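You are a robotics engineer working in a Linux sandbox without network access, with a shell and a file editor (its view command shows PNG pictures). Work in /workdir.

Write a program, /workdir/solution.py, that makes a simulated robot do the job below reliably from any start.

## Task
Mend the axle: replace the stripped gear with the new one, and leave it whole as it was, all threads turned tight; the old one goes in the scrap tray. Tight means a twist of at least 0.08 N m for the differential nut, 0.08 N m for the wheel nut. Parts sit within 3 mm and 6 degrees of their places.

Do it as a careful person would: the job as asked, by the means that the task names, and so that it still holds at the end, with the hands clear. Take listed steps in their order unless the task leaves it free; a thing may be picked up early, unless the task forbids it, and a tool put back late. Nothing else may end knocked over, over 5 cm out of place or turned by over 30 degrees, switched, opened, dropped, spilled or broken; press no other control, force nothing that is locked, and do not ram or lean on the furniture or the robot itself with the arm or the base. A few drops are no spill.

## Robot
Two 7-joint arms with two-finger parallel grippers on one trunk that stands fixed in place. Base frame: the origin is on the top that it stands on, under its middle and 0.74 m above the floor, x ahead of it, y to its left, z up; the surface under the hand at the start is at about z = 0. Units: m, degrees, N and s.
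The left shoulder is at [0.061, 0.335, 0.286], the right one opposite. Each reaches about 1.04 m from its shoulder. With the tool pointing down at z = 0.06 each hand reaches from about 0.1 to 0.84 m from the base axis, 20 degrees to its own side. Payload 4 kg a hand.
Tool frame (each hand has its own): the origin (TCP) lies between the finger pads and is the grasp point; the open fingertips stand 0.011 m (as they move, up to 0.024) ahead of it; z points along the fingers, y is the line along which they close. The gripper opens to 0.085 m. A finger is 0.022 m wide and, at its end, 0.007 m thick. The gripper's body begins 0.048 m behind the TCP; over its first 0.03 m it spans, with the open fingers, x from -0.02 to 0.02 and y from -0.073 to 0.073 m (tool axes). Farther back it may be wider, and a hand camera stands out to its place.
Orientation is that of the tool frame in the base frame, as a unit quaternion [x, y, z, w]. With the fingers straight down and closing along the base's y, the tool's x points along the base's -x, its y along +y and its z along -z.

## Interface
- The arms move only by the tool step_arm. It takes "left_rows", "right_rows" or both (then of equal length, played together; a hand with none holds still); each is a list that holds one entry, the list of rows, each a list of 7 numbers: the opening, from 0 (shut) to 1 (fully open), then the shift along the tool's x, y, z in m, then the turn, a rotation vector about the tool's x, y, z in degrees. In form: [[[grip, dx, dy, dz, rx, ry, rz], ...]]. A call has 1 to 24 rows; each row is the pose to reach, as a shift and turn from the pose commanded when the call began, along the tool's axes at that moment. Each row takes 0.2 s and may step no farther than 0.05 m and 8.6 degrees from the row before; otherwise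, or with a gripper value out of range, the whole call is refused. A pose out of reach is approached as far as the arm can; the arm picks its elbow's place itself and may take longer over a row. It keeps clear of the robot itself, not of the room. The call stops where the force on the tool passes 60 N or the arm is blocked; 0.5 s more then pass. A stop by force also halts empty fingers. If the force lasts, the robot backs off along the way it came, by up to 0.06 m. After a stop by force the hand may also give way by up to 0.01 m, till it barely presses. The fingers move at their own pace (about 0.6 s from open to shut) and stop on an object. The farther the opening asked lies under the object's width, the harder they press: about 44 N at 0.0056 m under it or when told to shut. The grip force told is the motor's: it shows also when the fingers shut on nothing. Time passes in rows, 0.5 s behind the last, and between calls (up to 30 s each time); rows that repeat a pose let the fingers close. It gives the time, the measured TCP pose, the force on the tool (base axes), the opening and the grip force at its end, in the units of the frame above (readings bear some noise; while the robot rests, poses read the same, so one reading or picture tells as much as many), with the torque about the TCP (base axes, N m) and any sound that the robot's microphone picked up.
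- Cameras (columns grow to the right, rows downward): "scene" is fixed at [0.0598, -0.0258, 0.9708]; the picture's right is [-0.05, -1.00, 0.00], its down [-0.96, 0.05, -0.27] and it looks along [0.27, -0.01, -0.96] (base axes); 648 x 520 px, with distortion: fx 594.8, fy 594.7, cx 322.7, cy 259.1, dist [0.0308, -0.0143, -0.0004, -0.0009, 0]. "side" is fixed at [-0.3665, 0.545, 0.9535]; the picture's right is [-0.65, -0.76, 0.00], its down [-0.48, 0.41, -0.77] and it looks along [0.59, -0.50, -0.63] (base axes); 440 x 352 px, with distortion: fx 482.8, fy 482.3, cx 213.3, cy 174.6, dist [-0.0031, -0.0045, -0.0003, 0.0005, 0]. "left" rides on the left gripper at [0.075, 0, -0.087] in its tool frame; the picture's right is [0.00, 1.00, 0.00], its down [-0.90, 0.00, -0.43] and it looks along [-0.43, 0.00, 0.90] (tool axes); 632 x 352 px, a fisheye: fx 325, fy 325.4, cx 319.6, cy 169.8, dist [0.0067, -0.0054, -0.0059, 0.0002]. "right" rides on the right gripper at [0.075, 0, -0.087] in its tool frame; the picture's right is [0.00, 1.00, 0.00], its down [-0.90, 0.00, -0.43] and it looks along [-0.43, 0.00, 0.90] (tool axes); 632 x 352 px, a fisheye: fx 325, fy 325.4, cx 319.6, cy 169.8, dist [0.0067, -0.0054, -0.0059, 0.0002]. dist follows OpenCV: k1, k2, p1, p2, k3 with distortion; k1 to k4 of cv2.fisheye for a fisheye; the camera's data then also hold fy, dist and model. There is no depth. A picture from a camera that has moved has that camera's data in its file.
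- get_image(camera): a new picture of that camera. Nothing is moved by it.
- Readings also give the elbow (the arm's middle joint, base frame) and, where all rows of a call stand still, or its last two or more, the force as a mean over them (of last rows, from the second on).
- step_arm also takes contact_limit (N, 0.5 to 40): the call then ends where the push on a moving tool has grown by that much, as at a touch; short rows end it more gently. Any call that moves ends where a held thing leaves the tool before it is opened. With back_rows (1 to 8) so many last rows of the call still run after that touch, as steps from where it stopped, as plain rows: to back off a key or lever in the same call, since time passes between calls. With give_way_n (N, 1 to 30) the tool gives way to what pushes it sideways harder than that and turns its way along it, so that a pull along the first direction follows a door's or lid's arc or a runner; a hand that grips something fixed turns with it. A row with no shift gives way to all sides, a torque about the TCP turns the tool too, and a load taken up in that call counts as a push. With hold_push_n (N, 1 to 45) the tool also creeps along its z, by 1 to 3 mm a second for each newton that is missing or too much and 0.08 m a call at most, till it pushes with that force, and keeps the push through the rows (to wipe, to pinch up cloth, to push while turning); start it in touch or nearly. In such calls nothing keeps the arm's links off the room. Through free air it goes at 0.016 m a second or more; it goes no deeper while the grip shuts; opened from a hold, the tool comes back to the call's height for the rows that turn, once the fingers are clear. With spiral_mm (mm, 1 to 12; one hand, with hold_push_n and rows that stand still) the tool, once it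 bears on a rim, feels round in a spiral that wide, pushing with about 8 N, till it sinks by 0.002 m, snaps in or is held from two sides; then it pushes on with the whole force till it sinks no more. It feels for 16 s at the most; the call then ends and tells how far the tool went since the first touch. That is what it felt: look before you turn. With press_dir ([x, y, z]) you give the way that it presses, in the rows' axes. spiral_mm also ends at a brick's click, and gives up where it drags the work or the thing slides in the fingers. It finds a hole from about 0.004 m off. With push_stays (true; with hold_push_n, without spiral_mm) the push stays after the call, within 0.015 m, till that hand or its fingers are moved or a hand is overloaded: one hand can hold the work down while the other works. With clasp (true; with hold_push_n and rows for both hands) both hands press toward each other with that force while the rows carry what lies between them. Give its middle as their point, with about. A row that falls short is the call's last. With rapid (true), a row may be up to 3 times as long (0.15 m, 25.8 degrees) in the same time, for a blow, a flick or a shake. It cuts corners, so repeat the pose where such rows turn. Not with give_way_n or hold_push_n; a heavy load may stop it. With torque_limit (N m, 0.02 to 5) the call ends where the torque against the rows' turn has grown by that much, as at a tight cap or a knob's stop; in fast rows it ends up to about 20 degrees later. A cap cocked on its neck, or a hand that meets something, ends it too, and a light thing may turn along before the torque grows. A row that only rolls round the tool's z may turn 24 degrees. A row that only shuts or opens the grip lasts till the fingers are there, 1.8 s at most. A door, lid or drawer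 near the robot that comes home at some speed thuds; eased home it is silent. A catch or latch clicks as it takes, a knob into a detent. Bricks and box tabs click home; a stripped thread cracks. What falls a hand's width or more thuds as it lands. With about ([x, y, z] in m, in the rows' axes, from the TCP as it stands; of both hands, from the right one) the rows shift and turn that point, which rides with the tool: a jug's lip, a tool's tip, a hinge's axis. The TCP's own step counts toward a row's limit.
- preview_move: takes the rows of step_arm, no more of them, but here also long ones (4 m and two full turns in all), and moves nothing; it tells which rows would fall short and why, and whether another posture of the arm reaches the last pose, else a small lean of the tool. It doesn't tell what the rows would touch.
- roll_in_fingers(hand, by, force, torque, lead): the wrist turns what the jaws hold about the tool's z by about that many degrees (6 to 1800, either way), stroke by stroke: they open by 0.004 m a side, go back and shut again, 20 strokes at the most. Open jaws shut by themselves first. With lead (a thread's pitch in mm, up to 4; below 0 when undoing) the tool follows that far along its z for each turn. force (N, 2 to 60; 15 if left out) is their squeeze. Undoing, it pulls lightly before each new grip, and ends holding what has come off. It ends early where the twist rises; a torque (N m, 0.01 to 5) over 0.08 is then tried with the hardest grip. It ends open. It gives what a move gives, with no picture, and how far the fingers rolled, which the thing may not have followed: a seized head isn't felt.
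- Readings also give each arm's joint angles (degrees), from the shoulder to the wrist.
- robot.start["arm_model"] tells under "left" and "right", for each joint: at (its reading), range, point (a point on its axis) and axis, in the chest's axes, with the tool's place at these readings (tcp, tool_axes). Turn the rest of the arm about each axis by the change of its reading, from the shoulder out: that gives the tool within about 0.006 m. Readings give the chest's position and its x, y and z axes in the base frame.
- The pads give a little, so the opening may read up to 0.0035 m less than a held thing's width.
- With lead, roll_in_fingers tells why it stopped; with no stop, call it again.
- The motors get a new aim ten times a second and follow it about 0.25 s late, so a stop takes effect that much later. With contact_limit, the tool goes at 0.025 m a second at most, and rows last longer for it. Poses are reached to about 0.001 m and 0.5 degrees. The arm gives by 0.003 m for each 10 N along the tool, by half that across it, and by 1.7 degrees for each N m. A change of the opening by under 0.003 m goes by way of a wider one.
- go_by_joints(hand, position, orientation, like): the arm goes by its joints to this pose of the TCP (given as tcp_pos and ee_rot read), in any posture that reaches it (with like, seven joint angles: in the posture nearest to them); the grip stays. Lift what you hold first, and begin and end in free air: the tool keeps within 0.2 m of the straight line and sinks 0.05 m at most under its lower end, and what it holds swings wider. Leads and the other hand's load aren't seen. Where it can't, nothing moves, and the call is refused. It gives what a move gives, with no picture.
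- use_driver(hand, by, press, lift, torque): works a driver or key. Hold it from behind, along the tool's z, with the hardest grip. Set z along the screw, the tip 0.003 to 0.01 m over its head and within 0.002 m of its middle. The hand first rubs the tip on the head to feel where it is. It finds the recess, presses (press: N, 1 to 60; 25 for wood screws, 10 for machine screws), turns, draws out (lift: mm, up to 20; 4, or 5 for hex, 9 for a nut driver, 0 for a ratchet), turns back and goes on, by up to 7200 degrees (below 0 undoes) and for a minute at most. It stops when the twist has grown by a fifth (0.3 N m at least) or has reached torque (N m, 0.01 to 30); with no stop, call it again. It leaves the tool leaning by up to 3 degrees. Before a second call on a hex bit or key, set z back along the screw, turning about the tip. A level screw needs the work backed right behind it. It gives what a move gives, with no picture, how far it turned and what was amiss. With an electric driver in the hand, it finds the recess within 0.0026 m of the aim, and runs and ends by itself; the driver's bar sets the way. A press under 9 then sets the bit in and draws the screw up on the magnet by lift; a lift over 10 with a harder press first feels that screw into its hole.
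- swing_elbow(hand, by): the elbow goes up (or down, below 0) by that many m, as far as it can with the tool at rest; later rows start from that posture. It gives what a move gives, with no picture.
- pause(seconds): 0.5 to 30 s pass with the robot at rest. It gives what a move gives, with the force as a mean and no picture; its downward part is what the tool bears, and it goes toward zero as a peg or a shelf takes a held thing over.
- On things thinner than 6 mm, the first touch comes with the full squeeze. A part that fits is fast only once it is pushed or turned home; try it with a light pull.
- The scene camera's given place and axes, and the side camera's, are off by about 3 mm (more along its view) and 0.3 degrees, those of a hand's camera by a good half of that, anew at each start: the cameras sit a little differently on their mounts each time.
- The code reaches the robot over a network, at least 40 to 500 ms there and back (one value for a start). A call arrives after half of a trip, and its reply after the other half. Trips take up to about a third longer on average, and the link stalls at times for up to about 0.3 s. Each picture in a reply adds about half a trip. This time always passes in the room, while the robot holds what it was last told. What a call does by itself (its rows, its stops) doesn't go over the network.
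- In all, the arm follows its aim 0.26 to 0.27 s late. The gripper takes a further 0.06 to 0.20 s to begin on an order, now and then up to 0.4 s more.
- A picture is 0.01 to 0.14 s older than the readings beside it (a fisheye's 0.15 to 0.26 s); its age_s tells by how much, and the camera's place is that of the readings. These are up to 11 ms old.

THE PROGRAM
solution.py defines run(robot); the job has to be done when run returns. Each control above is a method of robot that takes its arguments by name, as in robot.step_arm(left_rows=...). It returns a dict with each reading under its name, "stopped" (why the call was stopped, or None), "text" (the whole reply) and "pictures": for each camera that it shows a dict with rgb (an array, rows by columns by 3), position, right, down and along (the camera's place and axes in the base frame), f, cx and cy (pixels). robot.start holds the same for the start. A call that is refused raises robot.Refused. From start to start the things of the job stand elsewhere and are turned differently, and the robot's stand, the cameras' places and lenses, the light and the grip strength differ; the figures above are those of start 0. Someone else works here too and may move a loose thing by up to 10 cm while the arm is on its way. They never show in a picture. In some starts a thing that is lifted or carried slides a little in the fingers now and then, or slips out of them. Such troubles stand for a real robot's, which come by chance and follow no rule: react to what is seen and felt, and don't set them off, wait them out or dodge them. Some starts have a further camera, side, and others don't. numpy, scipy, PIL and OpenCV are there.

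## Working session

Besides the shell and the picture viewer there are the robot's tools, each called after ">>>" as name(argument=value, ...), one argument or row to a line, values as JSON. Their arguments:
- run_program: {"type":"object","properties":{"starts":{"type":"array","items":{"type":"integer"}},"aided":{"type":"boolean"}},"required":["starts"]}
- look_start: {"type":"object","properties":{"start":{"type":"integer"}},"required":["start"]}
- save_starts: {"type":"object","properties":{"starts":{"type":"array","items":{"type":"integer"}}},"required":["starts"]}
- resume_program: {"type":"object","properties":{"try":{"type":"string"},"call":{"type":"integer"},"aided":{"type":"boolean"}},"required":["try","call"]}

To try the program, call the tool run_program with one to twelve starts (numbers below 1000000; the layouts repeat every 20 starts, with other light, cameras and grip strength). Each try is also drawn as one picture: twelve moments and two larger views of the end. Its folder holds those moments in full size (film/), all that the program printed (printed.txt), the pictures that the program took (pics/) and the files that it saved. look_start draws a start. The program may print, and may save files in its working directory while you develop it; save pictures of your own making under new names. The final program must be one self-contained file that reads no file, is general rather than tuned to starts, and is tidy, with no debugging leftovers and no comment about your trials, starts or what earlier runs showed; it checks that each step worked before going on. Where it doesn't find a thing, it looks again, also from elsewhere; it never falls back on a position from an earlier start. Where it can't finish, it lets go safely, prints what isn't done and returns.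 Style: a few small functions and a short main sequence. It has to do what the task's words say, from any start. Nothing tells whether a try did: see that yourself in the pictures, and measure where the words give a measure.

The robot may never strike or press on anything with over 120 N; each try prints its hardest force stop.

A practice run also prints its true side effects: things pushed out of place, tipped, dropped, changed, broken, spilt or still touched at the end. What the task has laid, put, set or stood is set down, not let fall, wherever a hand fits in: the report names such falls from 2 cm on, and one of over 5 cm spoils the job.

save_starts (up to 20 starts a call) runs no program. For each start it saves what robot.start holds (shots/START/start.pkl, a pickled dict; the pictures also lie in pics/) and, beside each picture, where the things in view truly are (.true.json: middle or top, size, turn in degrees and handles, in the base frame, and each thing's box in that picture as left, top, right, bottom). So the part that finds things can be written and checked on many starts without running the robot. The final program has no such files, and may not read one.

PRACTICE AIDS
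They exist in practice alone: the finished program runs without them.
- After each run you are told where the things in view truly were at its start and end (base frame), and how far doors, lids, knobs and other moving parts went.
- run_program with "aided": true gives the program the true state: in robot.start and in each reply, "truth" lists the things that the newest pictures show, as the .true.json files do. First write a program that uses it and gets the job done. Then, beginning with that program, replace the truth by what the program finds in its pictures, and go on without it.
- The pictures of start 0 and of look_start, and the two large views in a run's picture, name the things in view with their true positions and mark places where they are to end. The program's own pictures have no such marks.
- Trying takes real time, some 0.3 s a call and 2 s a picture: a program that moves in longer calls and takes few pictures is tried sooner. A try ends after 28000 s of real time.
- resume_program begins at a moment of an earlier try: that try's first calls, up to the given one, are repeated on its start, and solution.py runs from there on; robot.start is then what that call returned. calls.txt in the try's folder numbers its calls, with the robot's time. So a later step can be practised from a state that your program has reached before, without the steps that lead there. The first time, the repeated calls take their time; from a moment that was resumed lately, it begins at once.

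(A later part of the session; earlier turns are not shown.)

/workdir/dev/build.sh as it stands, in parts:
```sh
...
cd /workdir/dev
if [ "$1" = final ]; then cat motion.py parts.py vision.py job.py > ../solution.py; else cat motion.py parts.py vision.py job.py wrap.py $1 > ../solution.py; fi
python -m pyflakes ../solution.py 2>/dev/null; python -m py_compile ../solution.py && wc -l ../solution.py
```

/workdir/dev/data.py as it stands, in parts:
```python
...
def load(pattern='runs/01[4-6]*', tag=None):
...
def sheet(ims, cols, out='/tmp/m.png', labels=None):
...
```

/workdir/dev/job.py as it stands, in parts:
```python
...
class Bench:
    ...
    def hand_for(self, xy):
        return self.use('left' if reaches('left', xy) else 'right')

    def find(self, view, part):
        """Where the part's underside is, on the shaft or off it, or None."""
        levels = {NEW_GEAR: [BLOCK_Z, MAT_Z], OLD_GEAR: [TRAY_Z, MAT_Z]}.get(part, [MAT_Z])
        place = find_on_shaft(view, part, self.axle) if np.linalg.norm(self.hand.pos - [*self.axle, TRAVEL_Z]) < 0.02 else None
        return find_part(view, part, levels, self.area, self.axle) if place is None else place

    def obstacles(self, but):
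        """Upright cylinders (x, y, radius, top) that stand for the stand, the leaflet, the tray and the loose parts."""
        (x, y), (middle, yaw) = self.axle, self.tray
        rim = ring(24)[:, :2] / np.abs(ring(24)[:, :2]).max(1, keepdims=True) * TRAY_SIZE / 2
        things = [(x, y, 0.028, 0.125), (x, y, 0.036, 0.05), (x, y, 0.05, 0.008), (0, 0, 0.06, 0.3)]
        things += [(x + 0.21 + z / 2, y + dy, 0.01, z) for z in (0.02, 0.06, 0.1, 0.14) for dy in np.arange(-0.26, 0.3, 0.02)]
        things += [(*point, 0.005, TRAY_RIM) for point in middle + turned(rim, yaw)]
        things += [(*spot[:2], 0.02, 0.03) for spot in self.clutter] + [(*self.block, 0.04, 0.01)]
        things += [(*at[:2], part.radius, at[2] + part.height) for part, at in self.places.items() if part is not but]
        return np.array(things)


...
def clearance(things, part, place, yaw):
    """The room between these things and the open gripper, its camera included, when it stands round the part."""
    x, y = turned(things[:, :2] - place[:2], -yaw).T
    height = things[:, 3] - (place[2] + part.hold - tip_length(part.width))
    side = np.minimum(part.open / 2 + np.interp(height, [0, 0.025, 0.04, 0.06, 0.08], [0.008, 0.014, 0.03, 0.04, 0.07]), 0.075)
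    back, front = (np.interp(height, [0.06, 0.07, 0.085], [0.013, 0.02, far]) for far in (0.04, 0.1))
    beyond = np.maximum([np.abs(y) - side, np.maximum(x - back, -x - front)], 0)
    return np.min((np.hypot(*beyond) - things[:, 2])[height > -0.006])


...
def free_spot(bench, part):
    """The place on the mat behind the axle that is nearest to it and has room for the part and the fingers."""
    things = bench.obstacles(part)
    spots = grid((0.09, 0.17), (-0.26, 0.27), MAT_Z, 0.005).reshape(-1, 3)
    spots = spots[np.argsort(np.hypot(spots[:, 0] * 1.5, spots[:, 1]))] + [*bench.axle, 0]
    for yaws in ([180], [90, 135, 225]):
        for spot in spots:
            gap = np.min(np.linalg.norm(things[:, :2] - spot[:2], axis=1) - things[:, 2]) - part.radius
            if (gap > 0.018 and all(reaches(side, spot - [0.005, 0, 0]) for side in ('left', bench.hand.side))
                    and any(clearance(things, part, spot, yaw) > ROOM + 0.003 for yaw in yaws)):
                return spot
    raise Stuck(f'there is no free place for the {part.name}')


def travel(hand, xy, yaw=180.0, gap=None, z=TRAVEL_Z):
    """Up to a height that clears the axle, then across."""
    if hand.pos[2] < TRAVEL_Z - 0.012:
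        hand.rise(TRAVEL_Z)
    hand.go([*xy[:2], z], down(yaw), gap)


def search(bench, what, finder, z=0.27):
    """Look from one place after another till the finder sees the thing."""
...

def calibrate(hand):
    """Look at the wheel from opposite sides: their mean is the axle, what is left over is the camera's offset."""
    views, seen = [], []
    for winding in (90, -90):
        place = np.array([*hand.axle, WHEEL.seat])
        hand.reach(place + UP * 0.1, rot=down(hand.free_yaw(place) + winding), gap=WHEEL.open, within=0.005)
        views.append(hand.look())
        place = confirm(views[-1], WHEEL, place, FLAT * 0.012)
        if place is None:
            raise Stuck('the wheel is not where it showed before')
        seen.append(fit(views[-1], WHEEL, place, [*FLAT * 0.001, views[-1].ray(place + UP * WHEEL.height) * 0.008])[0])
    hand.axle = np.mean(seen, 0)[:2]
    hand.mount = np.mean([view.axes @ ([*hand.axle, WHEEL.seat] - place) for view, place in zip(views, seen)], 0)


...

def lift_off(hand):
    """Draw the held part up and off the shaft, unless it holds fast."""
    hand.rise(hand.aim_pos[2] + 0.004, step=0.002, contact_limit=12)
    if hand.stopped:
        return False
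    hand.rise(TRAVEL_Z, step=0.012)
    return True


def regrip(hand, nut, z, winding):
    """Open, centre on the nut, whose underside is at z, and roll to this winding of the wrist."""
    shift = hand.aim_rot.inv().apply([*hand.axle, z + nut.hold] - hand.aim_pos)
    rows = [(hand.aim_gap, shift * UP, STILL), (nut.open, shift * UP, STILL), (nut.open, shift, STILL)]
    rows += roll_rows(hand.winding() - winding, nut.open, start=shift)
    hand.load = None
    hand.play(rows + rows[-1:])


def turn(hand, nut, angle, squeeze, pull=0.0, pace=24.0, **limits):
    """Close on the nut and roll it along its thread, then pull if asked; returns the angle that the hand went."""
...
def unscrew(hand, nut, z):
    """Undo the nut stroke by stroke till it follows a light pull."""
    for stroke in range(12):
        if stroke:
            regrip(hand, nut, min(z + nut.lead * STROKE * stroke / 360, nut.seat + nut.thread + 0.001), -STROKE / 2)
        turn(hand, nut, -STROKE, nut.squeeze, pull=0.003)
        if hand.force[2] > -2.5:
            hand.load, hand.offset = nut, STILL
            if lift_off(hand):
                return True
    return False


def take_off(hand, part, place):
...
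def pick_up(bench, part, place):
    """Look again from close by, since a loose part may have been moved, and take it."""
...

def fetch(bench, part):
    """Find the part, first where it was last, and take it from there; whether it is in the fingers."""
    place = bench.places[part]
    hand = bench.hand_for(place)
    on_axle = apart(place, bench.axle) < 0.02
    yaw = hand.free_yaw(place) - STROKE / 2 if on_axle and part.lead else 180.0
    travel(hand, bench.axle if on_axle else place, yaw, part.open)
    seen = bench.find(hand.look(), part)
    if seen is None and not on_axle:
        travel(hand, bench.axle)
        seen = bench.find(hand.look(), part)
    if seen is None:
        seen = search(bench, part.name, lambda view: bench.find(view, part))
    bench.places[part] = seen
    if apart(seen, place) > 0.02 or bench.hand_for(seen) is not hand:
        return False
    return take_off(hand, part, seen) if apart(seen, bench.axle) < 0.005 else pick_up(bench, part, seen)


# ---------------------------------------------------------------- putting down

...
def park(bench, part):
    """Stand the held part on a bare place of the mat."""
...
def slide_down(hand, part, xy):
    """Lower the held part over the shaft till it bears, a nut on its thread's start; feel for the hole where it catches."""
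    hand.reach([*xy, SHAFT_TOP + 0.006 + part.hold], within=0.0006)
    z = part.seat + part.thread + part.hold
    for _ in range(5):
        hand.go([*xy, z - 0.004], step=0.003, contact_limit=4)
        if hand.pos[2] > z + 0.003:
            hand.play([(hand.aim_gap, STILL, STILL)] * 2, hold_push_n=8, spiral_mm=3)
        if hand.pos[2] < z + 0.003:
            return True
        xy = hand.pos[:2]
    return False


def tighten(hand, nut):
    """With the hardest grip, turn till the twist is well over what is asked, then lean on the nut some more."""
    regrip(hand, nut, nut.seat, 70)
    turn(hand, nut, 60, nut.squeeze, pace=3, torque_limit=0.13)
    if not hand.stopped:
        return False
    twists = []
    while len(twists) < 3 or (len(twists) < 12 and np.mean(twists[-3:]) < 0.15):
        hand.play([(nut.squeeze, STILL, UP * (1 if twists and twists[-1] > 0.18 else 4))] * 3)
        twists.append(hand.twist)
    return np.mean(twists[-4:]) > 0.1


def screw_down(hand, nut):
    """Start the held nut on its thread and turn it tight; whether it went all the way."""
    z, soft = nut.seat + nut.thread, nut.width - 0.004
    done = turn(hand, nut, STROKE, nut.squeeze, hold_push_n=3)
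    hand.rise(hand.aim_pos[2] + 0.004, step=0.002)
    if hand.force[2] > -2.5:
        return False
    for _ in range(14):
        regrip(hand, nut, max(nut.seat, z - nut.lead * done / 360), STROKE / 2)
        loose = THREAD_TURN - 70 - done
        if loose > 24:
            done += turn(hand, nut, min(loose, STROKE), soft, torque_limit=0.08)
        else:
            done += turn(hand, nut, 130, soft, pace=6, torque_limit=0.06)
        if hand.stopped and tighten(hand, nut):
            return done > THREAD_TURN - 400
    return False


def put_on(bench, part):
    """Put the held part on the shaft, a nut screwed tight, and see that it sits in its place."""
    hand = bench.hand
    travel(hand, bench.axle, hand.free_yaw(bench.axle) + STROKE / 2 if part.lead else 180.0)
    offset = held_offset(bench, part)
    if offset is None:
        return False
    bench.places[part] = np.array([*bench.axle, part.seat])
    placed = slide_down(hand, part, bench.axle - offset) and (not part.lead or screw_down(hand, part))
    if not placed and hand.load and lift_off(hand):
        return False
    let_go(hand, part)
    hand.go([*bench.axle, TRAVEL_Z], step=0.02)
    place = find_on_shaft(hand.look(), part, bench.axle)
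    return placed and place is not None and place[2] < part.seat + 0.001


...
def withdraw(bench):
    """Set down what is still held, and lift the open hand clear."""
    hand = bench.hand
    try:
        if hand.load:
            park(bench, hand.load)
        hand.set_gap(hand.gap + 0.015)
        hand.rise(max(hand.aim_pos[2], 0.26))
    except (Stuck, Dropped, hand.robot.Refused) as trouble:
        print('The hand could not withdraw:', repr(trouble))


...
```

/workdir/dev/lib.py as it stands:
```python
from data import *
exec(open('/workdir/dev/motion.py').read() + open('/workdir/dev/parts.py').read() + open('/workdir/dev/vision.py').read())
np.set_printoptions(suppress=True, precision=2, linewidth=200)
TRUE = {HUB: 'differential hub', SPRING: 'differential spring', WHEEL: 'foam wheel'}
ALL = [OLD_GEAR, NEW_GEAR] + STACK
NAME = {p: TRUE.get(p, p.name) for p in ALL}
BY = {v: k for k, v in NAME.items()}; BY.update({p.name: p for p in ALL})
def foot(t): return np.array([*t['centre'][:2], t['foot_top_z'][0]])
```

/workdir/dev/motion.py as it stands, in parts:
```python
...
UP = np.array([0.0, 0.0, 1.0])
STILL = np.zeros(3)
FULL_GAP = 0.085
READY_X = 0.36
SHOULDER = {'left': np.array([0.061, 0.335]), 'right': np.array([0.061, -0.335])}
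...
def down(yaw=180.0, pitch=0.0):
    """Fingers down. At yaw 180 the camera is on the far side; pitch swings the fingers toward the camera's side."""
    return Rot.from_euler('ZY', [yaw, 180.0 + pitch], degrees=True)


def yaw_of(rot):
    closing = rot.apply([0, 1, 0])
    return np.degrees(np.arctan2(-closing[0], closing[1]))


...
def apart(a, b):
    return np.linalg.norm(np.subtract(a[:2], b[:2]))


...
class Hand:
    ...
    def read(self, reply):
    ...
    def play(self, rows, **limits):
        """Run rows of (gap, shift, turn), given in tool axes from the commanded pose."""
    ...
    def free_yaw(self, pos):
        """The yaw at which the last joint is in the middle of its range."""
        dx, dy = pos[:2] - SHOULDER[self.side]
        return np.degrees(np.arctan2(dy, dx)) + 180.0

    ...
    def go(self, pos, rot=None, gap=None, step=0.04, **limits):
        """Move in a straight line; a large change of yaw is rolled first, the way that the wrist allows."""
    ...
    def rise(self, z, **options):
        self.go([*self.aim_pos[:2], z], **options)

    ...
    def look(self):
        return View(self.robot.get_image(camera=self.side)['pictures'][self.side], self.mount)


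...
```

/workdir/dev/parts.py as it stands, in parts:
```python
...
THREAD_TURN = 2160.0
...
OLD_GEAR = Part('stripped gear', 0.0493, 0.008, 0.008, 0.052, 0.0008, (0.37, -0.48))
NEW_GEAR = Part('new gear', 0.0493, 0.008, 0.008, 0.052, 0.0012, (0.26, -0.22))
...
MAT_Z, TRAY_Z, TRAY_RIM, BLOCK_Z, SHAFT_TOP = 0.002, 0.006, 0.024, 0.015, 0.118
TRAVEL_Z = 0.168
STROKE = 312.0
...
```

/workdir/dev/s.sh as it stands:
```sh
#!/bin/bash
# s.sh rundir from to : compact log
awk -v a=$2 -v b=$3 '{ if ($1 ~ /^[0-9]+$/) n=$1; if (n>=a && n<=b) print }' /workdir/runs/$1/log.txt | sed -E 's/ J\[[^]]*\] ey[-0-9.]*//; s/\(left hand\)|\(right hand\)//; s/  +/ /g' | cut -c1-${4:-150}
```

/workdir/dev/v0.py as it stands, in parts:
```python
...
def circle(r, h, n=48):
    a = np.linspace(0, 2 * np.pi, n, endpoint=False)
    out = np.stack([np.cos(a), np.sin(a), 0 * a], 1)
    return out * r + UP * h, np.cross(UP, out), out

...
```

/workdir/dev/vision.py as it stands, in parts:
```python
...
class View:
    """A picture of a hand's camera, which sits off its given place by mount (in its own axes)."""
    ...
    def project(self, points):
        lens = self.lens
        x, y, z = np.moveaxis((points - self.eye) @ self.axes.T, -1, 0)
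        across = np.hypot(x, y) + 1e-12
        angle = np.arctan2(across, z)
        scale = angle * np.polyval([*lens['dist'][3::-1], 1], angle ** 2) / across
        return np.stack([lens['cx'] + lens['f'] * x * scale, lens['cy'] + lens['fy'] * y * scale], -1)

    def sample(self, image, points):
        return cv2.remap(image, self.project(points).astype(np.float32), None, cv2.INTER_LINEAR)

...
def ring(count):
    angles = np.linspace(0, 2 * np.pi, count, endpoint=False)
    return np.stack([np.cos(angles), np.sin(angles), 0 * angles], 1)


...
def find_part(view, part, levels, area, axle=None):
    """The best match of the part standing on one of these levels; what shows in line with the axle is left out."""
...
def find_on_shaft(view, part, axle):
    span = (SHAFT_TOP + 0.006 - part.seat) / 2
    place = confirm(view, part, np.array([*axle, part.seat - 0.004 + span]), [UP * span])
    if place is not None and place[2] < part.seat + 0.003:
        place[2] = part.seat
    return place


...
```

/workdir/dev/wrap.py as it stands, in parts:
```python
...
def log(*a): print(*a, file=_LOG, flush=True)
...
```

```bash
cd /workdir/dev; for d in 18 21 9; do grep -B3 'is_bare missed' ../runs/023_start$d/log.txt | cut -c1-90; done; grep -B6 -A12 'fetch missed wheel nut' ../runs/023_start21/log.txt | sed -E 's/ J\[[^]]*\] ey[-0-9.]*//; s/  +/ /g' | cut -c1-120;  grep -B6 -A26 -m1 'fetch missed spring' ../runs/023_start9/log.txt | sed -E 's/ J\[[^]]*\] ey[-0-9.]*//; s/  +/ /g' | cut -c1-120
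python - <<'E'
from lib import *
import re
ims=[];lab=[]
for s in (18,21,9):
    L=open(f'/workdir/runs/023_start{s}/log.txt').read().split('\n')
    for i,l in enumerate(L):
        if 'is_bare missed' in l:
            j=max(k for k in range(i) if 'PIC' in L[k]); n=int(L[j].split()[0])
            p=pickle.load(open(f'/workdir/runs/023_start{s}/p{n:03d}.pkl','rb'))
            v=View(p['pic'],p['mount']); spot=np.array([*p['r'][p['cam']+'_tcp_pos'][:2],MAT_Z]); part=BY[p['tag']]
            pts=spot + np.array([ring(24) * r for r in np.linspace(0.003, min(part.radius + 0.012, 0.03), 8)])
            bad=np.linalg.norm(v.sample(v.tint, pts), axis=-1) > 0.25
            im=cv2.resize(p['pic']['rgb'],None,fx=2,fy=2)
            for q,b in zip(v.project(pts).reshape(-1,2),bad.ravel()): cv2.circle(im,tuple((q*2).astype(int)),1,(255,0,255) if b else (0,255,0),-1)
            ims.append(im[50:550,390:890]); lab.append(f'{s}:{n} {bad.mean():.2f}')
sheet(ims,3,labels=lab)
E
```

```text
107 t296 park/travel/go L [ 384.  -110.1  168. ] yaw-180 tl[0.1 0.1] F[-0.3, 0.9, -0.6] Mz
108 t296 park/look PIC left differential nut
        T differential nut [0.385, -0.11, 0.144] yaw -166.0 tilt 1 [0.139, 0.148]
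   !! is_bare missed differential nut
121 t322 park/look PIC left spring
        T thrust bearing [0.233, -0.01, 0.079] yaw -90.0 tilt 0 [0.076, 0.082]
        T differential spring [0.342, -0.122, 0.148] yaw -91.0 tilt 0 [0.142, 0.154]
   !! is_bare missed spring
108 t304 park/travel/go L [422.9 -59.6 168.3] yaw-180 tl[-0.1 -0. ] F[0.1, 0.1, 0.0] Mz-0.
109 t304 park/look PIC left differential nut
        T differential nut [0.423, -0.06, 0.146] yaw -172.0 tilt 0 [0.141, 0.151]
   !! is_bare missed differential nut
 T foam wheel [0.233, -0.01, 0.086] yaw -90.0 tilt 0 [0.064, 0.108]
 fit wheel [233. -9.5 64.1] by [ 0. 0. -25.9] edge 0.81 colour 0.80
==== put_on wheel nut
362 t736 fetch/travel/go L [320.9 5. 168.5] yaw180 tl[0. 0.] F[0.3, -0.5, 0.0] Mz0.01 g37.3/0 
363 t736 fetch/look PIC left wheel nut
 fit wheel nut [297.5 -38.7 2. ] by [-0.4 -0.3 0. ] edge 0.62 colour 0.99
 !! fetch missed wheel nut
364 t738 fetch/travel/go L [297.1 -38.6 167.7] yaw180 tl[ 0.1 -0. ] F[0.4, 0.3, 0.1] Mz0.0 g37.3/0 
365 t738 fetch/look PIC left wheel nut
 fit wheel nut [297.5 -38.5 2. ] by [-0.4 0. 0. ] edge 0.55 colour 0.97
366 t740 fetch/pick_up/travel/go L [297.9 -38. 168.4] yaw150 tl[0. 0.1] F[-0.1, -0.2, 0.0] Mz0.0 g37.3/0 
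367 t741 fetch/pick_up/go L [298.6 -36.9 64.8] yaw150 tl[-0.1 0.1] F[-0.2, -0.6, 0.2] Mz0.0 g37.3/0 
368 t741 fetch/pick_up/look PIC left wheel nut
 fit wheel nut [297.5 -38.6 2. ] by [-0.1 -0.2 0. ] edge 0.58 colour 0.95
369 t743 fetch/pick_up/grip/reach/go L [296.5 -36.9 41.2] yaw150 tl[-0.1 0.1] F[0.8, -0.4, 0.4] Mz0.0 g37.3/0 
370 t744 fetch/pick_up/grip/reach/go L [297.3 -38.1 41.6] yaw150 tl[0. 0.1] F[-0.6, -0.8, -0.6] Mz0.03 g37.3/0 
371 t745 fetch/pick_up/grip/go L [297.5 -38.2 28. ] yaw150 tl[-0.1 0.1] F[0.2, -0.2, 0.6] Mz0.02 g37.3/0 
372 t746 fetch/pick_up/grip/reach/go L [297.5 -38.3 28.3] yaw150 tl[0. 0.1] F[0.4, 0.3, 0.2] Mz0.01 g37.3/0 
373 t748 fetch/pick_up/grip/set_gap L [297.5 -38.2 28.1] yaw150 tl[0. 0.1] F[-0.6, 0.5, 0.3] Mz-0.02 g19.7/45 
 T thrust bearing [0.333, 0.04, 0.079] yaw -90.0 tilt 0 [0.076, 0.082]
 fit thrust bearing [332.7 39.5 74.8] by [ 0. 0. -21.2] edge 0.36 colour 0.87
==== put_on spring
265 t531 fetch/travel/go L [424. 197.9 169.5] yaw180 tl[0. 0.] F[-0.5, 0.3, 0.0] Mz-0.01 g33.6/0 
266 t531 fetch/look PIC left spring
 fit spring [466.4 124.7 2. ] by [-0.3 -1.3 0. ] edge 0.38 colour 0.58
 !! fetch missed spring
267 t534 fetch/travel/go L [465.4 123.3 167.2] yaw180 tl[0. 0.1] F[1.2, 0.3, -0.5] Mz-0.02 g33.6/0 
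268 t534 fetch/look PIC left spring
 fit spring [466.8 124.9 2. ] by [-1.4 0.4 0. ] edge 0.32 colour 0.74
269 t537 fetch/pick_up/travel/go L [467.2 125. 168. ] yaw15 tl[ 0.3 -0.2] F[0.0, -0.2, -0.1] Mz0.01 g33.6/0 
270 t538 fetch/pick_up/travel/go L [466.8 124.9 168.4] yaw15 tl[ 0.2 -0.1] F[0.0, -0.4, 0.1] Mz0.02 g33.6/0 
271 t540 fetch/pick_up/go L [467.4 128. 62.2] yaw15 tl[0.1 0. ] F[-0.1, -0.2, -1.4] Mz0.01 g33.6/0 
272 t540 fetch/pick_up/look PIC left spring
 fit spring [467.4 125. 2. ] by [0.6 0.1 0. ] edge 0.16 colour 0.64
 !! confirm missed spring
 !! fetch missed spring
273 t542 fetch/travel/rise/go L [467. 125.9 168.4] yaw15 tl[0.1 0. ] F[-0.2, 0.0, -0.8] Mz0.01 g33.6/0 
274 t545 fetch/travel/go L [466.4 124.4 168.7] yaw-180 tl[0.1 0. ] F[0.8, 0.2, 0.0] Mz-0.01 g33.6/0 
275 t546 fetch/travel/go L [465.6 124.1 168.4] yaw-180 tl[0.1 0.1] F[0.6, -0.3, 0.3] Mz0.01 g33.6/0 
276 t546 fetch/look PIC left spring
 fit spring [466.8 124.8 2. ] by [-1.4 0.3 0. ] edge 0.32 colour 0.72
277 t549 fetch/pick_up/travel/go L [466.8 124.3 168.1] yaw15 tl[ 0.1 -0.1] F[-0.1, 0.0, 0.2] Mz-0.01 g33.6/0 
278 t550 fetch/pick_up/travel/go L [466.3 124.6 168.1] yaw15 tl[0.1 0.1] F[0.0, 1.2, -0.3] Mz-0.01 g33.6/0 
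279 t552 fetch/pick_up/go L [466.6 125.2 62.8] yaw15 tl[0.1 0.1] F[-1.5, 0.4, 0.1] Mz0.03 g33.6/0 
280 t552 fetch/pick_up/look PIC left spring
 fit spring [466.7 124.8 2. ] by [-0.1 0. 0. ] edge 0.20 colour 0.58
281 t554 fetch/pick_up/grip/reach/go L [465.8 125. 40.2] yaw15 tl[0.1 0.1] F[-0.7, -0.5, -0.4] Mz-0.02 g33.6/0 
282 t555 fetch/pick_up/grip/reach/go L [466. 125.1 40.5] yaw15 tl[0.1 0.1] F[0.3, -0.7, 0.5] Mz0.03 g33.6/0 
283 t556 fetch/pick_up/grip/go L [466.7 124.9 28.4] yaw15 tl[0.1 0.1] F[-0.3, 0.2, -1.3] Mz0.0 g33.6/0 
284 t557 fetch/pick_up/grip/reach/go L [466.7 125. 28.7] yaw15 tl[0.1 0.1] F[-0.7, -0.2, -0.6] Mz0.0 g33.6/0 
285 t558 fetch/pick_up/grip/set_gap L [466.7 125. 28.7] yaw15 tl[0.1 0.1] F[0.6, -0.3, 0.1] Mz-0.03 g15.1/24 
286 t560 fetch/pick_up/rise/go L [467.1 124.4 48.7] yaw15 tl[0.1 0.1] F[0.9, -0.8, -0.4] Mz0.02 g15.1/25 
```

View /tmp/m.png

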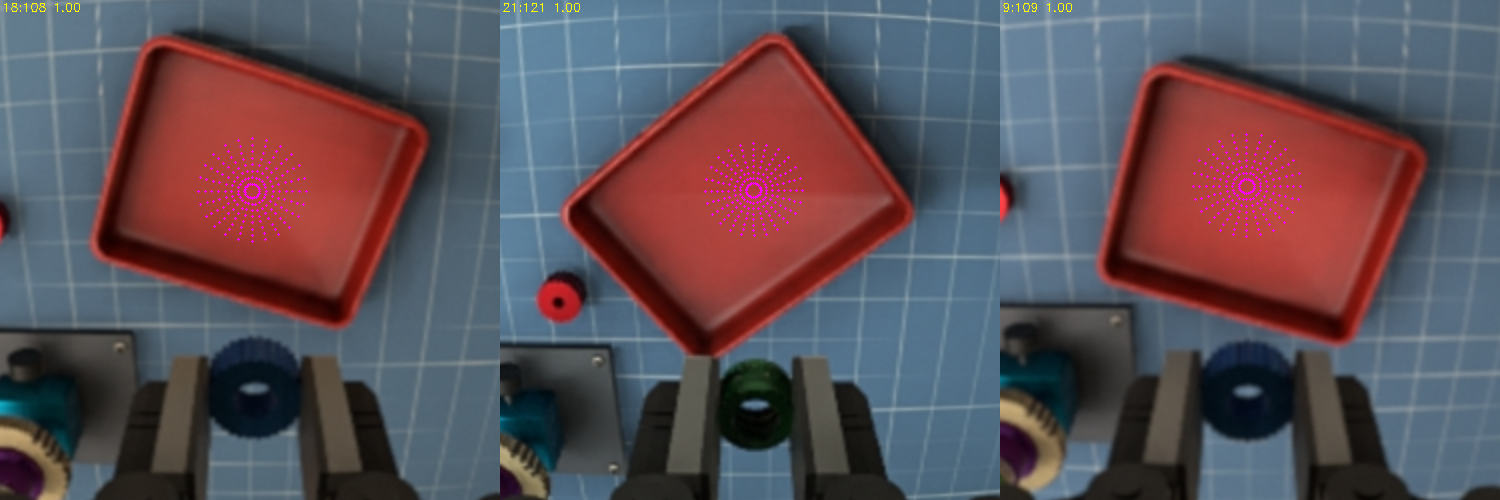

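```bash
cd /workdir/dev; cat > t19.py <<'E'
import re,glob,sys,numpy as np
np.set_printoptions(suppress=True, precision=2, linewidth=200)
res={}
for f in sorted(glob.glob('/workdir/'+sys.argv[1]+'/log.txt')):
    s=f.split('start')[1].split('/')[0]; who=None; best=None
    L=open(f).read().split('\n')
    def flush():
        if best: res.setdefault((best[0],best[1]),[]).append((best[2],best[3],best[4]))
    for l in L:
        if ' PIC ' in l:
            flush(); best=None; n,_,who=l.split()[:3]
            if int(n)>600: break
        m=re.match(r'\s+fit (.*?) \[(.*?)\] by .* edge ([\d.]+) colour ([\d.]+)',l)
        if m:
            z=float(m.group(2).split()[2]); e,c=float(m.group(3)),float(m.group(4))
            if best is None or e*c>best[2]*best[3]: best=(m.group(1),who.replace('/look','')+('^' if z>30 else ''),e,c,f'{s}:{n}')
    flush()
for k in sorted(res):
    a=np.array([r[:2] for r in res[k]]); i=(a[:,0]*a[:,1]).argmin()
    print(f'{k[0]:17s}{k[1]:22s}{len(a):3d} edge',np.percentile(a[:,0],[0,10,50]),'col',np.percentile(a[:,1],[0,10,50]),'prod',round((a[:,0]*a[:,1]).min(),2),res[k][i][2])
E
python t19.py 'runs/023*'
```

```text
differential nut fetch                  14 edge [0.34 0.35 0.37] col [0.95 0.95 0.96] prod 0.33 9:298
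differential nut fetch/pick_up          14 edge [0.38 0.4  0.43] col [0.71 0.75 0.86] prod 0.29 0:301
differential nut fetch^                 13 edge [0.32 0.33 0.37] col [0.68 0.72 0.75] prod 0.23 26:82
differential nut park/set_down          14 edge [0.38 0.39 0.43] col [0.83 0.84 0.88] prod 0.32 0:110
differential nut put_on/held_offset^    16 edge [0.26 0.29 0.34] col [0.69 0.77 0.81] prod 0.21 19:306
differential nut put_on^                11 edge [0.33 0.34 0.39] col [0.7  0.72 0.77] prod 0.24 26:338
hub              fetch                  11 edge [0.4  0.41 0.44] col [0.98 0.99 0.99] prod 0.4 26:219
hub              fetch/pick_up          11 edge [0.4  0.4  0.43] col [0.93 0.95 0.96] prod 0.37 19:217
hub              fetch^                 13 edge [0.34 0.34 0.37] col [0.74 0.75 0.77] prod 0.26 26:152
hub              park/set_down          11 edge [0.4  0.44 0.46] col [0.96 0.96 0.98] prod 0.38 19:158
hub              put_on/held_offset^    11 edge [0.29 0.29 0.33] col [0.91 0.92 0.94] prod 0.27 18:223
hub              put_on^                11 edge [0.33 0.37 0.4 ] col [0.74 0.74 0.76] prod 0.24 26:237
new gear         fetch                  11 edge [0.43 0.44 0.47] col [0.88 0.88 0.91] prod 0.4 9:198
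new gear         fetch/pick_up          11 edge [0.32 0.33 0.36] col [0.76 0.8  0.82] prod 0.26 21:200
new gear         put_on/held_offset^    11 edge [0.22 0.25 0.28] col [0.77 0.78 0.82] prod 0.18 21:213
new gear         put_on^                11 edge [0.49 0.49 0.52] col [0.87 0.88 0.9 ] prod 0.43 36:214
new gear         survey/search          12 edge [0.47 0.47 0.49] col [0.77 0.89 0.95] prod 0.36 23:30
spring           fetch                  17 edge [0.31 0.32 0.33] col [0.58 0.68 0.88] prod 0.2 26:268
spring           fetch/pick_up          15 edge [0.16 0.18 0.35] col [0.33 0.6  0.95] prod 0.05 26:265
spring           fetch^                 11 edge [0.27 0.28 0.3 ] col [0.56 0.57 0.62] prod 0.15 9:119
spring           park/set_down          13 edge [0.34 0.35 0.38] col [0.89 0.89 0.93] prod 0.32 0:127
spring           put_on/held_offset^    13 edge [0.32 0.35 0.45] col [0.49 0.57 0.71] prod 0.17 21:287
spring           put_on^                11 edge [0.25 0.28 0.31] col [0.54 0.6  0.65] prod 0.14 26:289
stripped gear    fetch^                 11 edge [0.37 0.39 0.41] col [0.95 0.96 0.96] prod 0.36 9:174
stripped gear    scrap/set_down         11 edge [0.4  0.41 0.44] col [0.98 0.98 0.98] prod 0.4 26:182
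thrust bearing   fetch                  16 edge [0.32 0.38 0.49] col [0.8  0.84 0.97] prod 0.28 5:226
thrust bearing   fetch/pick_up          14 edge [0.1  0.18 0.32] col [0.01 0.23 0.83] prod 0.0 5:223
thrust bearing   fetch^                 11 edge [0.32 0.33 0.35] col [0.79 0.8  0.86] prod 0.26 21:131
thrust bearing   park/set_down          11 edge [0.28 0.28 0.32] col [0.84 0.86 0.88] prod 0.25 26:149
thrust bearing   put_on/held_offset^    11 edge [0.18 0.22 0.25] col [0.32 0.55 0.68] prod 0.08 18:242
thrust bearing   put_on^                11 edge [0.31 0.32 0.34] col [0.77 0.83 0.87] prod 0.27 18:248
wheel            fetch                   9 edge [0.74 0.76 0.85] col [0.9  0.91 0.94] prod 0.7 26:340
wheel            fetch/pick_up           9 edge [0.74 0.75 0.83] col [0.7  0.72 0.77] prod 0.58 9:348
wheel            fetch^                 12 edge [0.68 0.72 0.82] col [0.75 0.75 0.83] prod 0.57 36:61
wheel            park/set_down          11 edge [0.74 0.75 0.84] col [0.75 0.75 0.84] prod 0.62 19:76
wheel            put_on/held_offset^     9 edge [0.46 0.49 0.63] col [0.72 0.76 0.84] prod 0.35 9:360
wheel            put_on^                 9 edge [0.73 0.73 0.77] col [0.77 0.77 0.8 ] prod 0.56 9:366
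wheel            survey/calibrate^      48 edge [0.72 0.76 0.83] col [0.63 0.75 0.84] prod 0.47 9:26
wheel            survey/search^         12 edge [0.75 0.77 0.81] col [0.73 0.74 0.86] prod 0.58 24:7
wheel nut        fetch                  11 edge [0.52 0.52 0.55] col [0.97 0.97 0.98] prod 0.51 26:359
wheel nut        fetch/pick_up          10 edge [0.46 0.47 0.48] col [0.86 0.89 0.9 ] prod 0.42 26:362
wheel nut        fetch^                 12 edge [0.44 0.45 0.5 ] col [0.84 0.84 0.86] prod 0.38 36:31
wheel nut        park/set_down          13 edge [0.44 0.46 0.49] col [0.87 0.88 0.89] prod 0.4 9:66
wheel nut        put_on/held_offset^    10 edge [0.36 0.37 0.44] col [0.84 0.85 0.86] prod 0.31 5:406
wheel nut        put_on^                 9 edge [0.41 0.43 0.48] col [0.87 0.89 0.92] prod 0.36 9:447
```

```bash
cd /workdir/dev; ./s.sh 023_start26 262 274 120; ./s.sh 023_start5 220 226 120;  ./s.sh 023_start12 238 250 120| grep -v go;  python - <<'E'
from lib import *
ims=[];lab=[]
for s,n in ((9,272),(26,265),(26,271),(26,289),(9,119),(5,223)):
    try: p=pickle.load(open(f'/workdir/runs/023_start{s}/p{n:03d}.pkl','rb'))
    except Exception: continue
    ims.append(p['pic']['rgb'][:,70:570]); lab.append(f'{s}:{n} '+p['who'])
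sheet(ims,3,labels=lab)
E
```

```text
262 t501 fetch/look PIC left spring
 fit spring [323. 145.9 2. ] by [-0.7 0.9 0. ] edge 0.31 colour 0.85
263 t502 fetch/pick_up/travel/go L [323.3 145.6 168. ] yaw-180 tl[0.2 0. ] F[0.2, 0.6, 0.2] Mz-0.05 g34.0/0 
264 t504 fetch/pick_up/go L [325.1 144.6 62.6] yaw-180 tl[0.1 0. ] F[-0.9, 0.0, 0.3] Mz-0.03 g34.0/0 
265 t504 fetch/pick_up/look PIC left spring
 T differential spring [0.372, 0.1, 0.008] yaw -117.0 tilt 0 [0.002, 0.013]
 fit spring [329. 139.9 2. ] by [ 6. -6. 0.] edge 0.16 colour 0.33
 !! confirm missed spring
 !! fetch missed spring
266 t506 fetch/travel/rise/go L [324.6 142.5 168.5] yaw-180 tl[0.2 0. ] F[-0.7, 0.1, 0.0] Mz-0.01 g34.0/0 
267 t506 fetch/travel/go L [323.9 145.7 168.8] yaw-180 tl[0.2 0. ] F[-0.6, 0.0, -0.2] Mz-0.01 g34.0/0 
268 t506 fetch/look PIC left spring
 fit spring [372.6 100.9 2. ] by [-0.6 -0.6 0. ] edge 0.33 colour 0.61
 !! fetch missed spring
269 t508 fetch/travel/go L [372.8 100.2 167.1] yaw180 tl[-0.2 0.2] F[-0.2, -0.2, 0.5] Mz-0.01 g34.0/0 
270 t508 fetch/look PIC left spring
 fit spring [373.1 101. 2. ] by [-1.6 -0.4 0. ] edge 0.31 colour 0.79
271 t509 fetch/pick_up/travel/go L [373.1 101.7 167.3] yaw180 tl[-0.2 0.1] F[0.1, -0.1, 0.2] Mz-0.02 g34.0/0 
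272 t511 fetch/pick_up/go L [373.1 103. 62.5] yaw180 tl[-0.2 0.2] F[0.1, 0.3, -0.1] Mz0.01 g34.0/0 
273 t511 fetch/pick_up/look PIC left spring
 fit spring [372.9 100.4 2. ] by [-0.2 -0.6 0. ] edge 0.34 colour 0.94
274 t513 fetch/pick_up/grip/reach/go L [371.8 102.1 40.3] yaw180 tl[-0.2 0.2] F[0.4, -0.5, 0.3] Mz0.0 g34.0/0 
220 t421 fetch/look PIC left thrust bearing
 fit thrust bearing [ 516.5 -144. 2. ] by [ 4.4 -4.8 0. ] edge 0.06 colour 0.99
 fit thrust bearing [415.1 24.5 2. ] by [-1. 0.3 0. ] edge 0.51 colour 0.97
 fit thrust bearing [367.8 88.8 2. ] by [-4.8 0. 0. ] edge 0.13 colour 0.79
221 t422 fetch/pick_up/travel/go L [414.8 24.7 167.4] yaw-180 tl[0.1 0.2] F[0.1, -0.4, 0.3] Mz-0.02 g35.7/0 
222 t424 fetch/pick_up/go L [414.4 24.9 57.9] yaw-180 tl[0.1 0.2] F[0.6, 0.2, -0.1] Mz0.01 g35.7/0 
223 t424 fetch/pick_up/look PIC left thrust bearing
 T thrust bearing [0.442, -0.027, 0.005] yaw -73.0 tilt 0 [0.002, 0.008]
 fit thrust bearing [416.2 28.8 2. ] by [1.1 4.3 0. ] edge 0.13 colour 0.01
 !! confirm missed thrust bearing
 !! fetch missed thrust bearing
224 t425 fetch/travel/rise/go L [413.8 25.7 169.3] yaw-180 tl[0.1 0.2] F[-0.4, -0.5, -0.3] Mz0.04 g35.7/0 
225 t426 fetch/travel/go L [415.2 25.5 167.9] yaw180 tl[-0. -0.3] F[-0.3, 0.0, 0.9] Mz-0.01 g35.7/0 
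226 t426 fetch/look PIC left thrust bearing
 T thrust bearing [0.443, -0.028, 0.005] yaw -72.0 tilt 0 [0.002, 0.008]
 fit thrust bearing [ 515.4 -145.4 2. ] by [ 3.3 -4.7 0. ] edge 0.05 colour 0.99
 fit thrust bearing [444.7 -28.9 2. ] by [ 0.2 -0.7 0. ] edge 0.32 colour 0.88
 fit thrust bearing [366.3 88.3 2. ] by [-4.8 1.1 0. ] edge 0.16 colour 0.74
 !! fetch missed thrust bearing
238 t497 fetch/look PIC left thrust bearing
 T thrust bearing [0.396, -0.026, 0.005] yaw -117.0 tilt 0 [0.002, 0.008]
 fit thrust bearing [344.2 -29. 2. ] by [3.9 4.8 0. ] edge 0.14 colour 0.79
 fit thrust bearing [447.8 -37.7 2. ] by [-2. -3.8 0. ] edge 0.06 colour 0.99
 fit thrust bearing [397.4 -26.3 2. ] by [0.1 0. 0. ] edge 0.47 colour 0.94
 fit thrust bearing [443.5 -15.5 2. ] by [-4.8 4.8 0. ] edge 0.10 colour 0.70
 fit thrust bearing [327.1 -5.8 2. ] by [4.8 2.6 0. ] edge 0.18 colour 0.81
 fit thrust bearing [447.6 147.4 2. ] by [-2.2 -4.8 0. ] edge 0.09 colour 0.77
 !! fetch missed thrust bearing
240 t499 fetch/look PIC left thrust bearing
 fit thrust bearing [326.7 -43.6 2. ] by [-4.6 -2.2 0. ] edge 0.13 colour 0.73
 fit thrust bearing [397.7 -25.6 2. ] by [-1.2 0.7 0. ] edge 0.38 colour 0.97
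244 t506 fetch/pick_up/look PIC left thrust bearing
 fit thrust bearing [396.8 -25.8 2. ] by [-0.8 -0.2 0. ] edge 0.52 colour 0.83
249 t512 fetch/pick_up/grip/set_gap L [396.3 -25.4 28.7] yaw30 tl[0.3 0.2] F[0.1, -0.1, 0.1] Mz0.04 g17.5/26 
```

View /tmp/m.png

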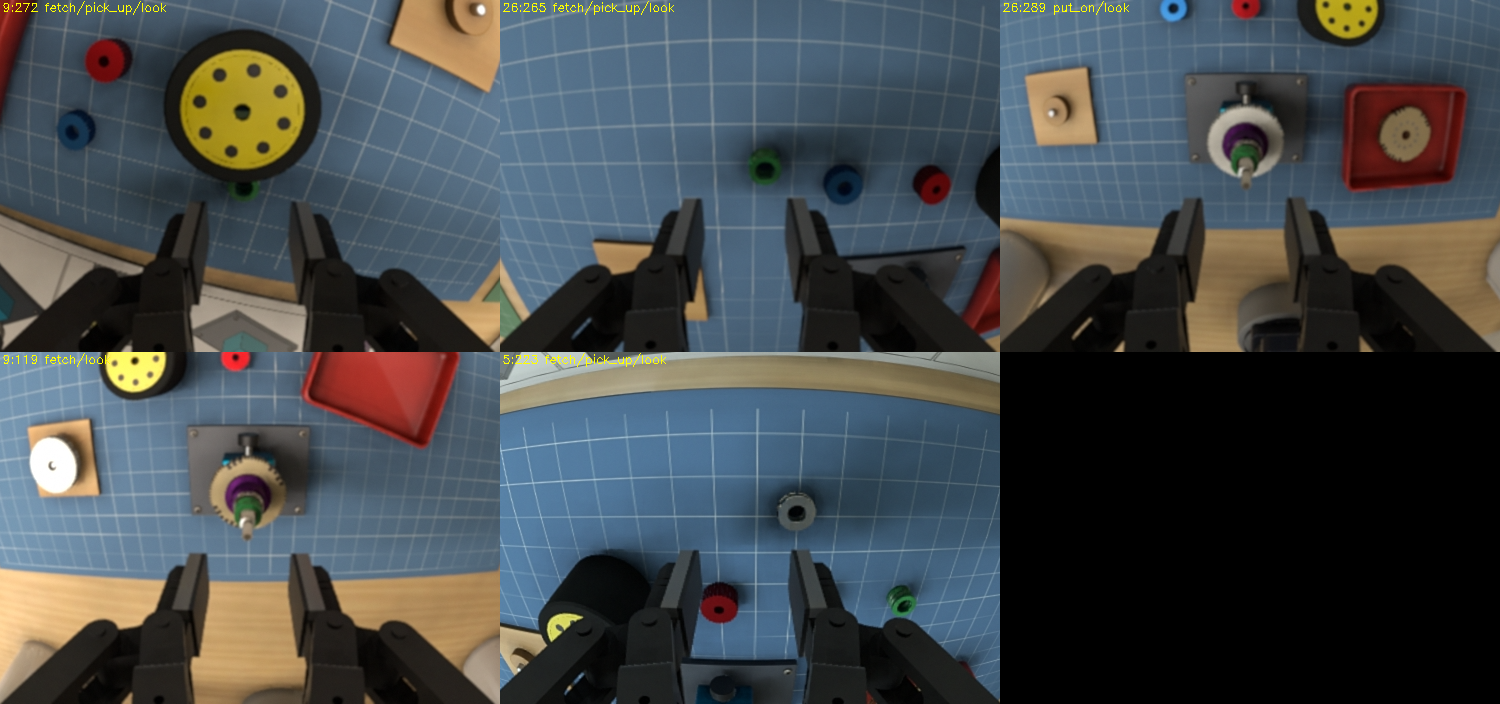

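```bash
cd /workdir/dev; python - <<'E'
s=open('job.py').read()
def rep(a,b):
    global s
    assert s.count(a)==1,(s.count(a),a)
    s=s.replace(a,b)
rep('''    """The room between these things and the open gripper, its camera included, when it stands round the part."""''',
    '''    """The room between these things and the open gripper round the part, with its camera and line of sight."""''')
rep('''    back, front = (np.interp(height, [0.06, 0.07, 0.085], [0.013, 0.02, far]) for far in (0.04, 0.1))
''','''    back = np.interp(height, [0.06, 0.07, 0.085], [0.013, 0.02, 0.04])
    front = np.interp(height, [0.015, 0.07, 0.085], [0.013, 0.04, 0.1])
''')
rep('''            if (gap > 0.018 and all(''','''            if (gap > 0.018 and apart(spot, bench.tray[0]) > 0.06
                    and all(''')
rep(s[s.index("def lift_off(hand):"):s.index("def regrip(")],'''def feel_round(hand, press):
    """Press lightly, down (1) or up (-1), and circle till the held part slips past what it has caught on."""
    hand.play([(hand.aim_gap, STILL, STILL)] * 2, hold_push_n=8, spiral_mm=3, press_dir=[0, 0, press])


def lift_off(hand):
    """Draw the held part up and off the shaft, unless it holds fast."""
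    hand.rise(hand.aim_pos[2] + 0.004, step=0.002, contact_limit=12)
    if hand.stopped and hand.load.lead:
        return False
    xy = hand.axle - hand.rot.apply(hand.offset)[:2]
    for _ in range(4):
        hand.go([*xy, max(hand.aim_pos[2], SHAFT_TOP + 0.008 + hand.load.hold)], step=0.004, contact_limit=6)
        if not hand.stopped:
            return True
        feel_round(hand, -1)
        xy = hand.pos[:2]
    return False


''')
rep("            hand.play([(hand.aim_gap, STILL, STILL)] * 2, hold_push_n=8, spiral_mm=3)\n","            feel_round(hand, 1)\n")
rep("turn(hand, nut, -STROKE, nut.squeeze, pull=0.003)","turn(hand, nut, -STROKE, SHUT, pull=0.003)")
rep(s[s.index("def tighten(hand, nut):"):s.index("def screw_down(")],'''def tighten(hand, nut, torque):
    """With the hardest grip, turn till the twist reaches this torque; then creep on, to take up any recoil."""
    regrip(hand, nut, nut.seat, 70)
    turn(hand, nut, 60, SHUT, pace=3, torque_limit=torque)
    if not hand.stopped:
        return False
    twists = []
    while len(twists) < 3 or (len(twists) < 12 and np.mean(twists[-3:]) < 0.15):
        hand.play([(SHUT, STILL, UP * (1 if twists and twists[-1] > 0.18 else 4))] * 3)
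        twists.append(hand.twist)
    return True


''')
rep("    for _ in range(14):\n        regrip","    for stroke in range(14):\n        regrip")
rep("        if hand.stopped and tighten(hand, nut):","        if (hand.stopped or done > THREAD_TURN + 130) and tighten(hand, nut, 0.13 if stroke < 11 else 0.1):")
rep(s[s.index("    def find(self, view, part):"):s.index("    def obstacles(")],'''    def find(self, view, part):
        """Where the part's underside is, if it stands off the axle and shows in this view."""
        levels = {NEW_GEAR: [BLOCK_Z, MAT_Z], OLD_GEAR: [TRAY_Z, MAT_Z]}.get(part, [MAT_Z])
        return find_part(view, part, levels, self.area, self.axle)

''')
rep("def calibrate(hand):",'''def look_at_shaft(hand, part, yaw):
    """Where the part is on the shaft, or None; looks from this yaw and, if need be, from two more."""
    for yaw in (yaw, 130, 230):
        travel(hand, hand.axle, yaw, part.open)
        place = find_on_shaft(hand.look(), part, hand.axle)
        if place is not None:
            return place
    return None


def calibrate(hand):''')
rep(s[s.index("def fetch(bench, part):"):s.index("# ---------------------------------------------------------------- putting down")],'''def fetch(bench, part):
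    """Find the part, first where it was last, and take it from there; whether it is in the fingers."""
    place, seen = bench.places[part], None
    hand = bench.hand_for(place)
    if apart(place, bench.axle) > 0.02:
        travel(hand, place, gap=part.open)
        seen = bench.find(hand.look(), part)
    if seen is None:
        seen = look_at_shaft(hand, part, hand.free_yaw(bench.axle) - STROKE / 2 if part.lead else 180.0)
        if seen is not None:
            bench.places[part] = seen
            return take_off(hand, part, seen)
        seen = search(bench, part.name, lambda view: bench.find(view, part))
    bench.places[part] = seen
    return apart(seen, place) < 0.02 and bench.hand_for(seen) is hand and pick_up(bench, part, seen)


''')
rep('''    hand.go([*bench.axle, TRAVEL_Z], step=0.02)
    place = find_on_shaft(hand.look(), part, bench.axle)
''','''    place = look_at_shaft(hand, part, yaw_of(hand.aim_rot))
''')
rep('''    hand.go([*xy[:2], z], down(yaw), gap)''','''    hand.go([*xy[:2], z], down(yaw), gap, step=0.02 if hand.load else 0.04)''')
rep('''        if hand.load:
            park(bench, hand.load)
        hand.set_gap''','''        if hand.load and (apart(hand.pos, hand.axle) > 0.01 or hand.pos[2] - hand.load.hold > SHAFT_TOP):
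            park(bench, hand.load)
        hand.load = None
        hand.set_gap''')
open('job.py','w').write(s)
s=open('motion.py').read()
rep("FULL_GAP = 0.085\n","SHUT, FULL_GAP = 0.0, 0.085\n")
open('motion.py','w').write(s)
E
cat t13.py; sed -n '/^def unscrew/,/^def pick_up/p' job.py
```

```text
from lib import *
exec(open('job.py').read())
import json
for s in range(20):
    T = {}
    for f in glob.glob(f'/workdir/shots/{s}/**/*.true.json', recursive=True):
        d = json.load(open(f)); d = d if isinstance(d, list) else d.get('things', d)
        for t in d:
            if 'centre' in t: T[t['name']] = t
    if s == 3: T['scrap tray'] = true(next(load('runs/014_start3', 'tray')), 'scrap tray')
    class R: start = pickle.load(open(f'/workdir/shots/{s}/start.pkl', 'rb'))
    R.start.setdefault('stopped', None)
    b = Bench(R); b.hand = b.hands['left']; b.hand.axle = np.array(T['foam wheel']['centre'][:2])
    b.tray = (np.array(T['scrap tray']['centre'][:2]), T['scrap tray']['yaw']); b.block = b.axle + [0.015, 0.165]; b.places[NEW_GEAR] = np.array([*b.block, BLOCK_Z])
    out = []
    for part in reversed(STACK):
        sp = b.places[part] = free_spot(b, part); y = best_yaw(b, part, sp)
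        out.append((*((sp[:2] - b.axle) * 1e3).round().astype(int).tolist(), int(y), round(clearance(b.obstacles(part), part, sp, y) * 1e3)))
    y = best_yaw(b, NEW_GEAR, b.places[NEW_GEAR])
    print(s, out, y, round(clearance(b.obstacles(NEW_GEAR), NEW_GEAR, b.places[NEW_GEAR], y) * 1e3))
def unscrew(hand, nut, z):
    """Undo the nut stroke by stroke till it follows a light pull."""
    for stroke in range(12):
        if stroke:
            regrip(hand, nut, min(z + nut.lead * STROKE * stroke / 360, nut.seat + nut.thread + 0.001), -STROKE / 2)
        turn(hand, nut, -STROKE, SHUT, pull=0.003)
        if hand.force[2] > -2.5:
            hand.load, hand.offset = nut, STILL
            if lift_off(hand):
                return True
    return False


def take_off(hand, part, place):
    if not grip(hand, part, place):
        return False
    if unscrew(hand, part, place[2]) if part.lead else lift_off(hand):
        return True
    let_go(hand, part)
    return False


def pick_up(bench, part, place):
```

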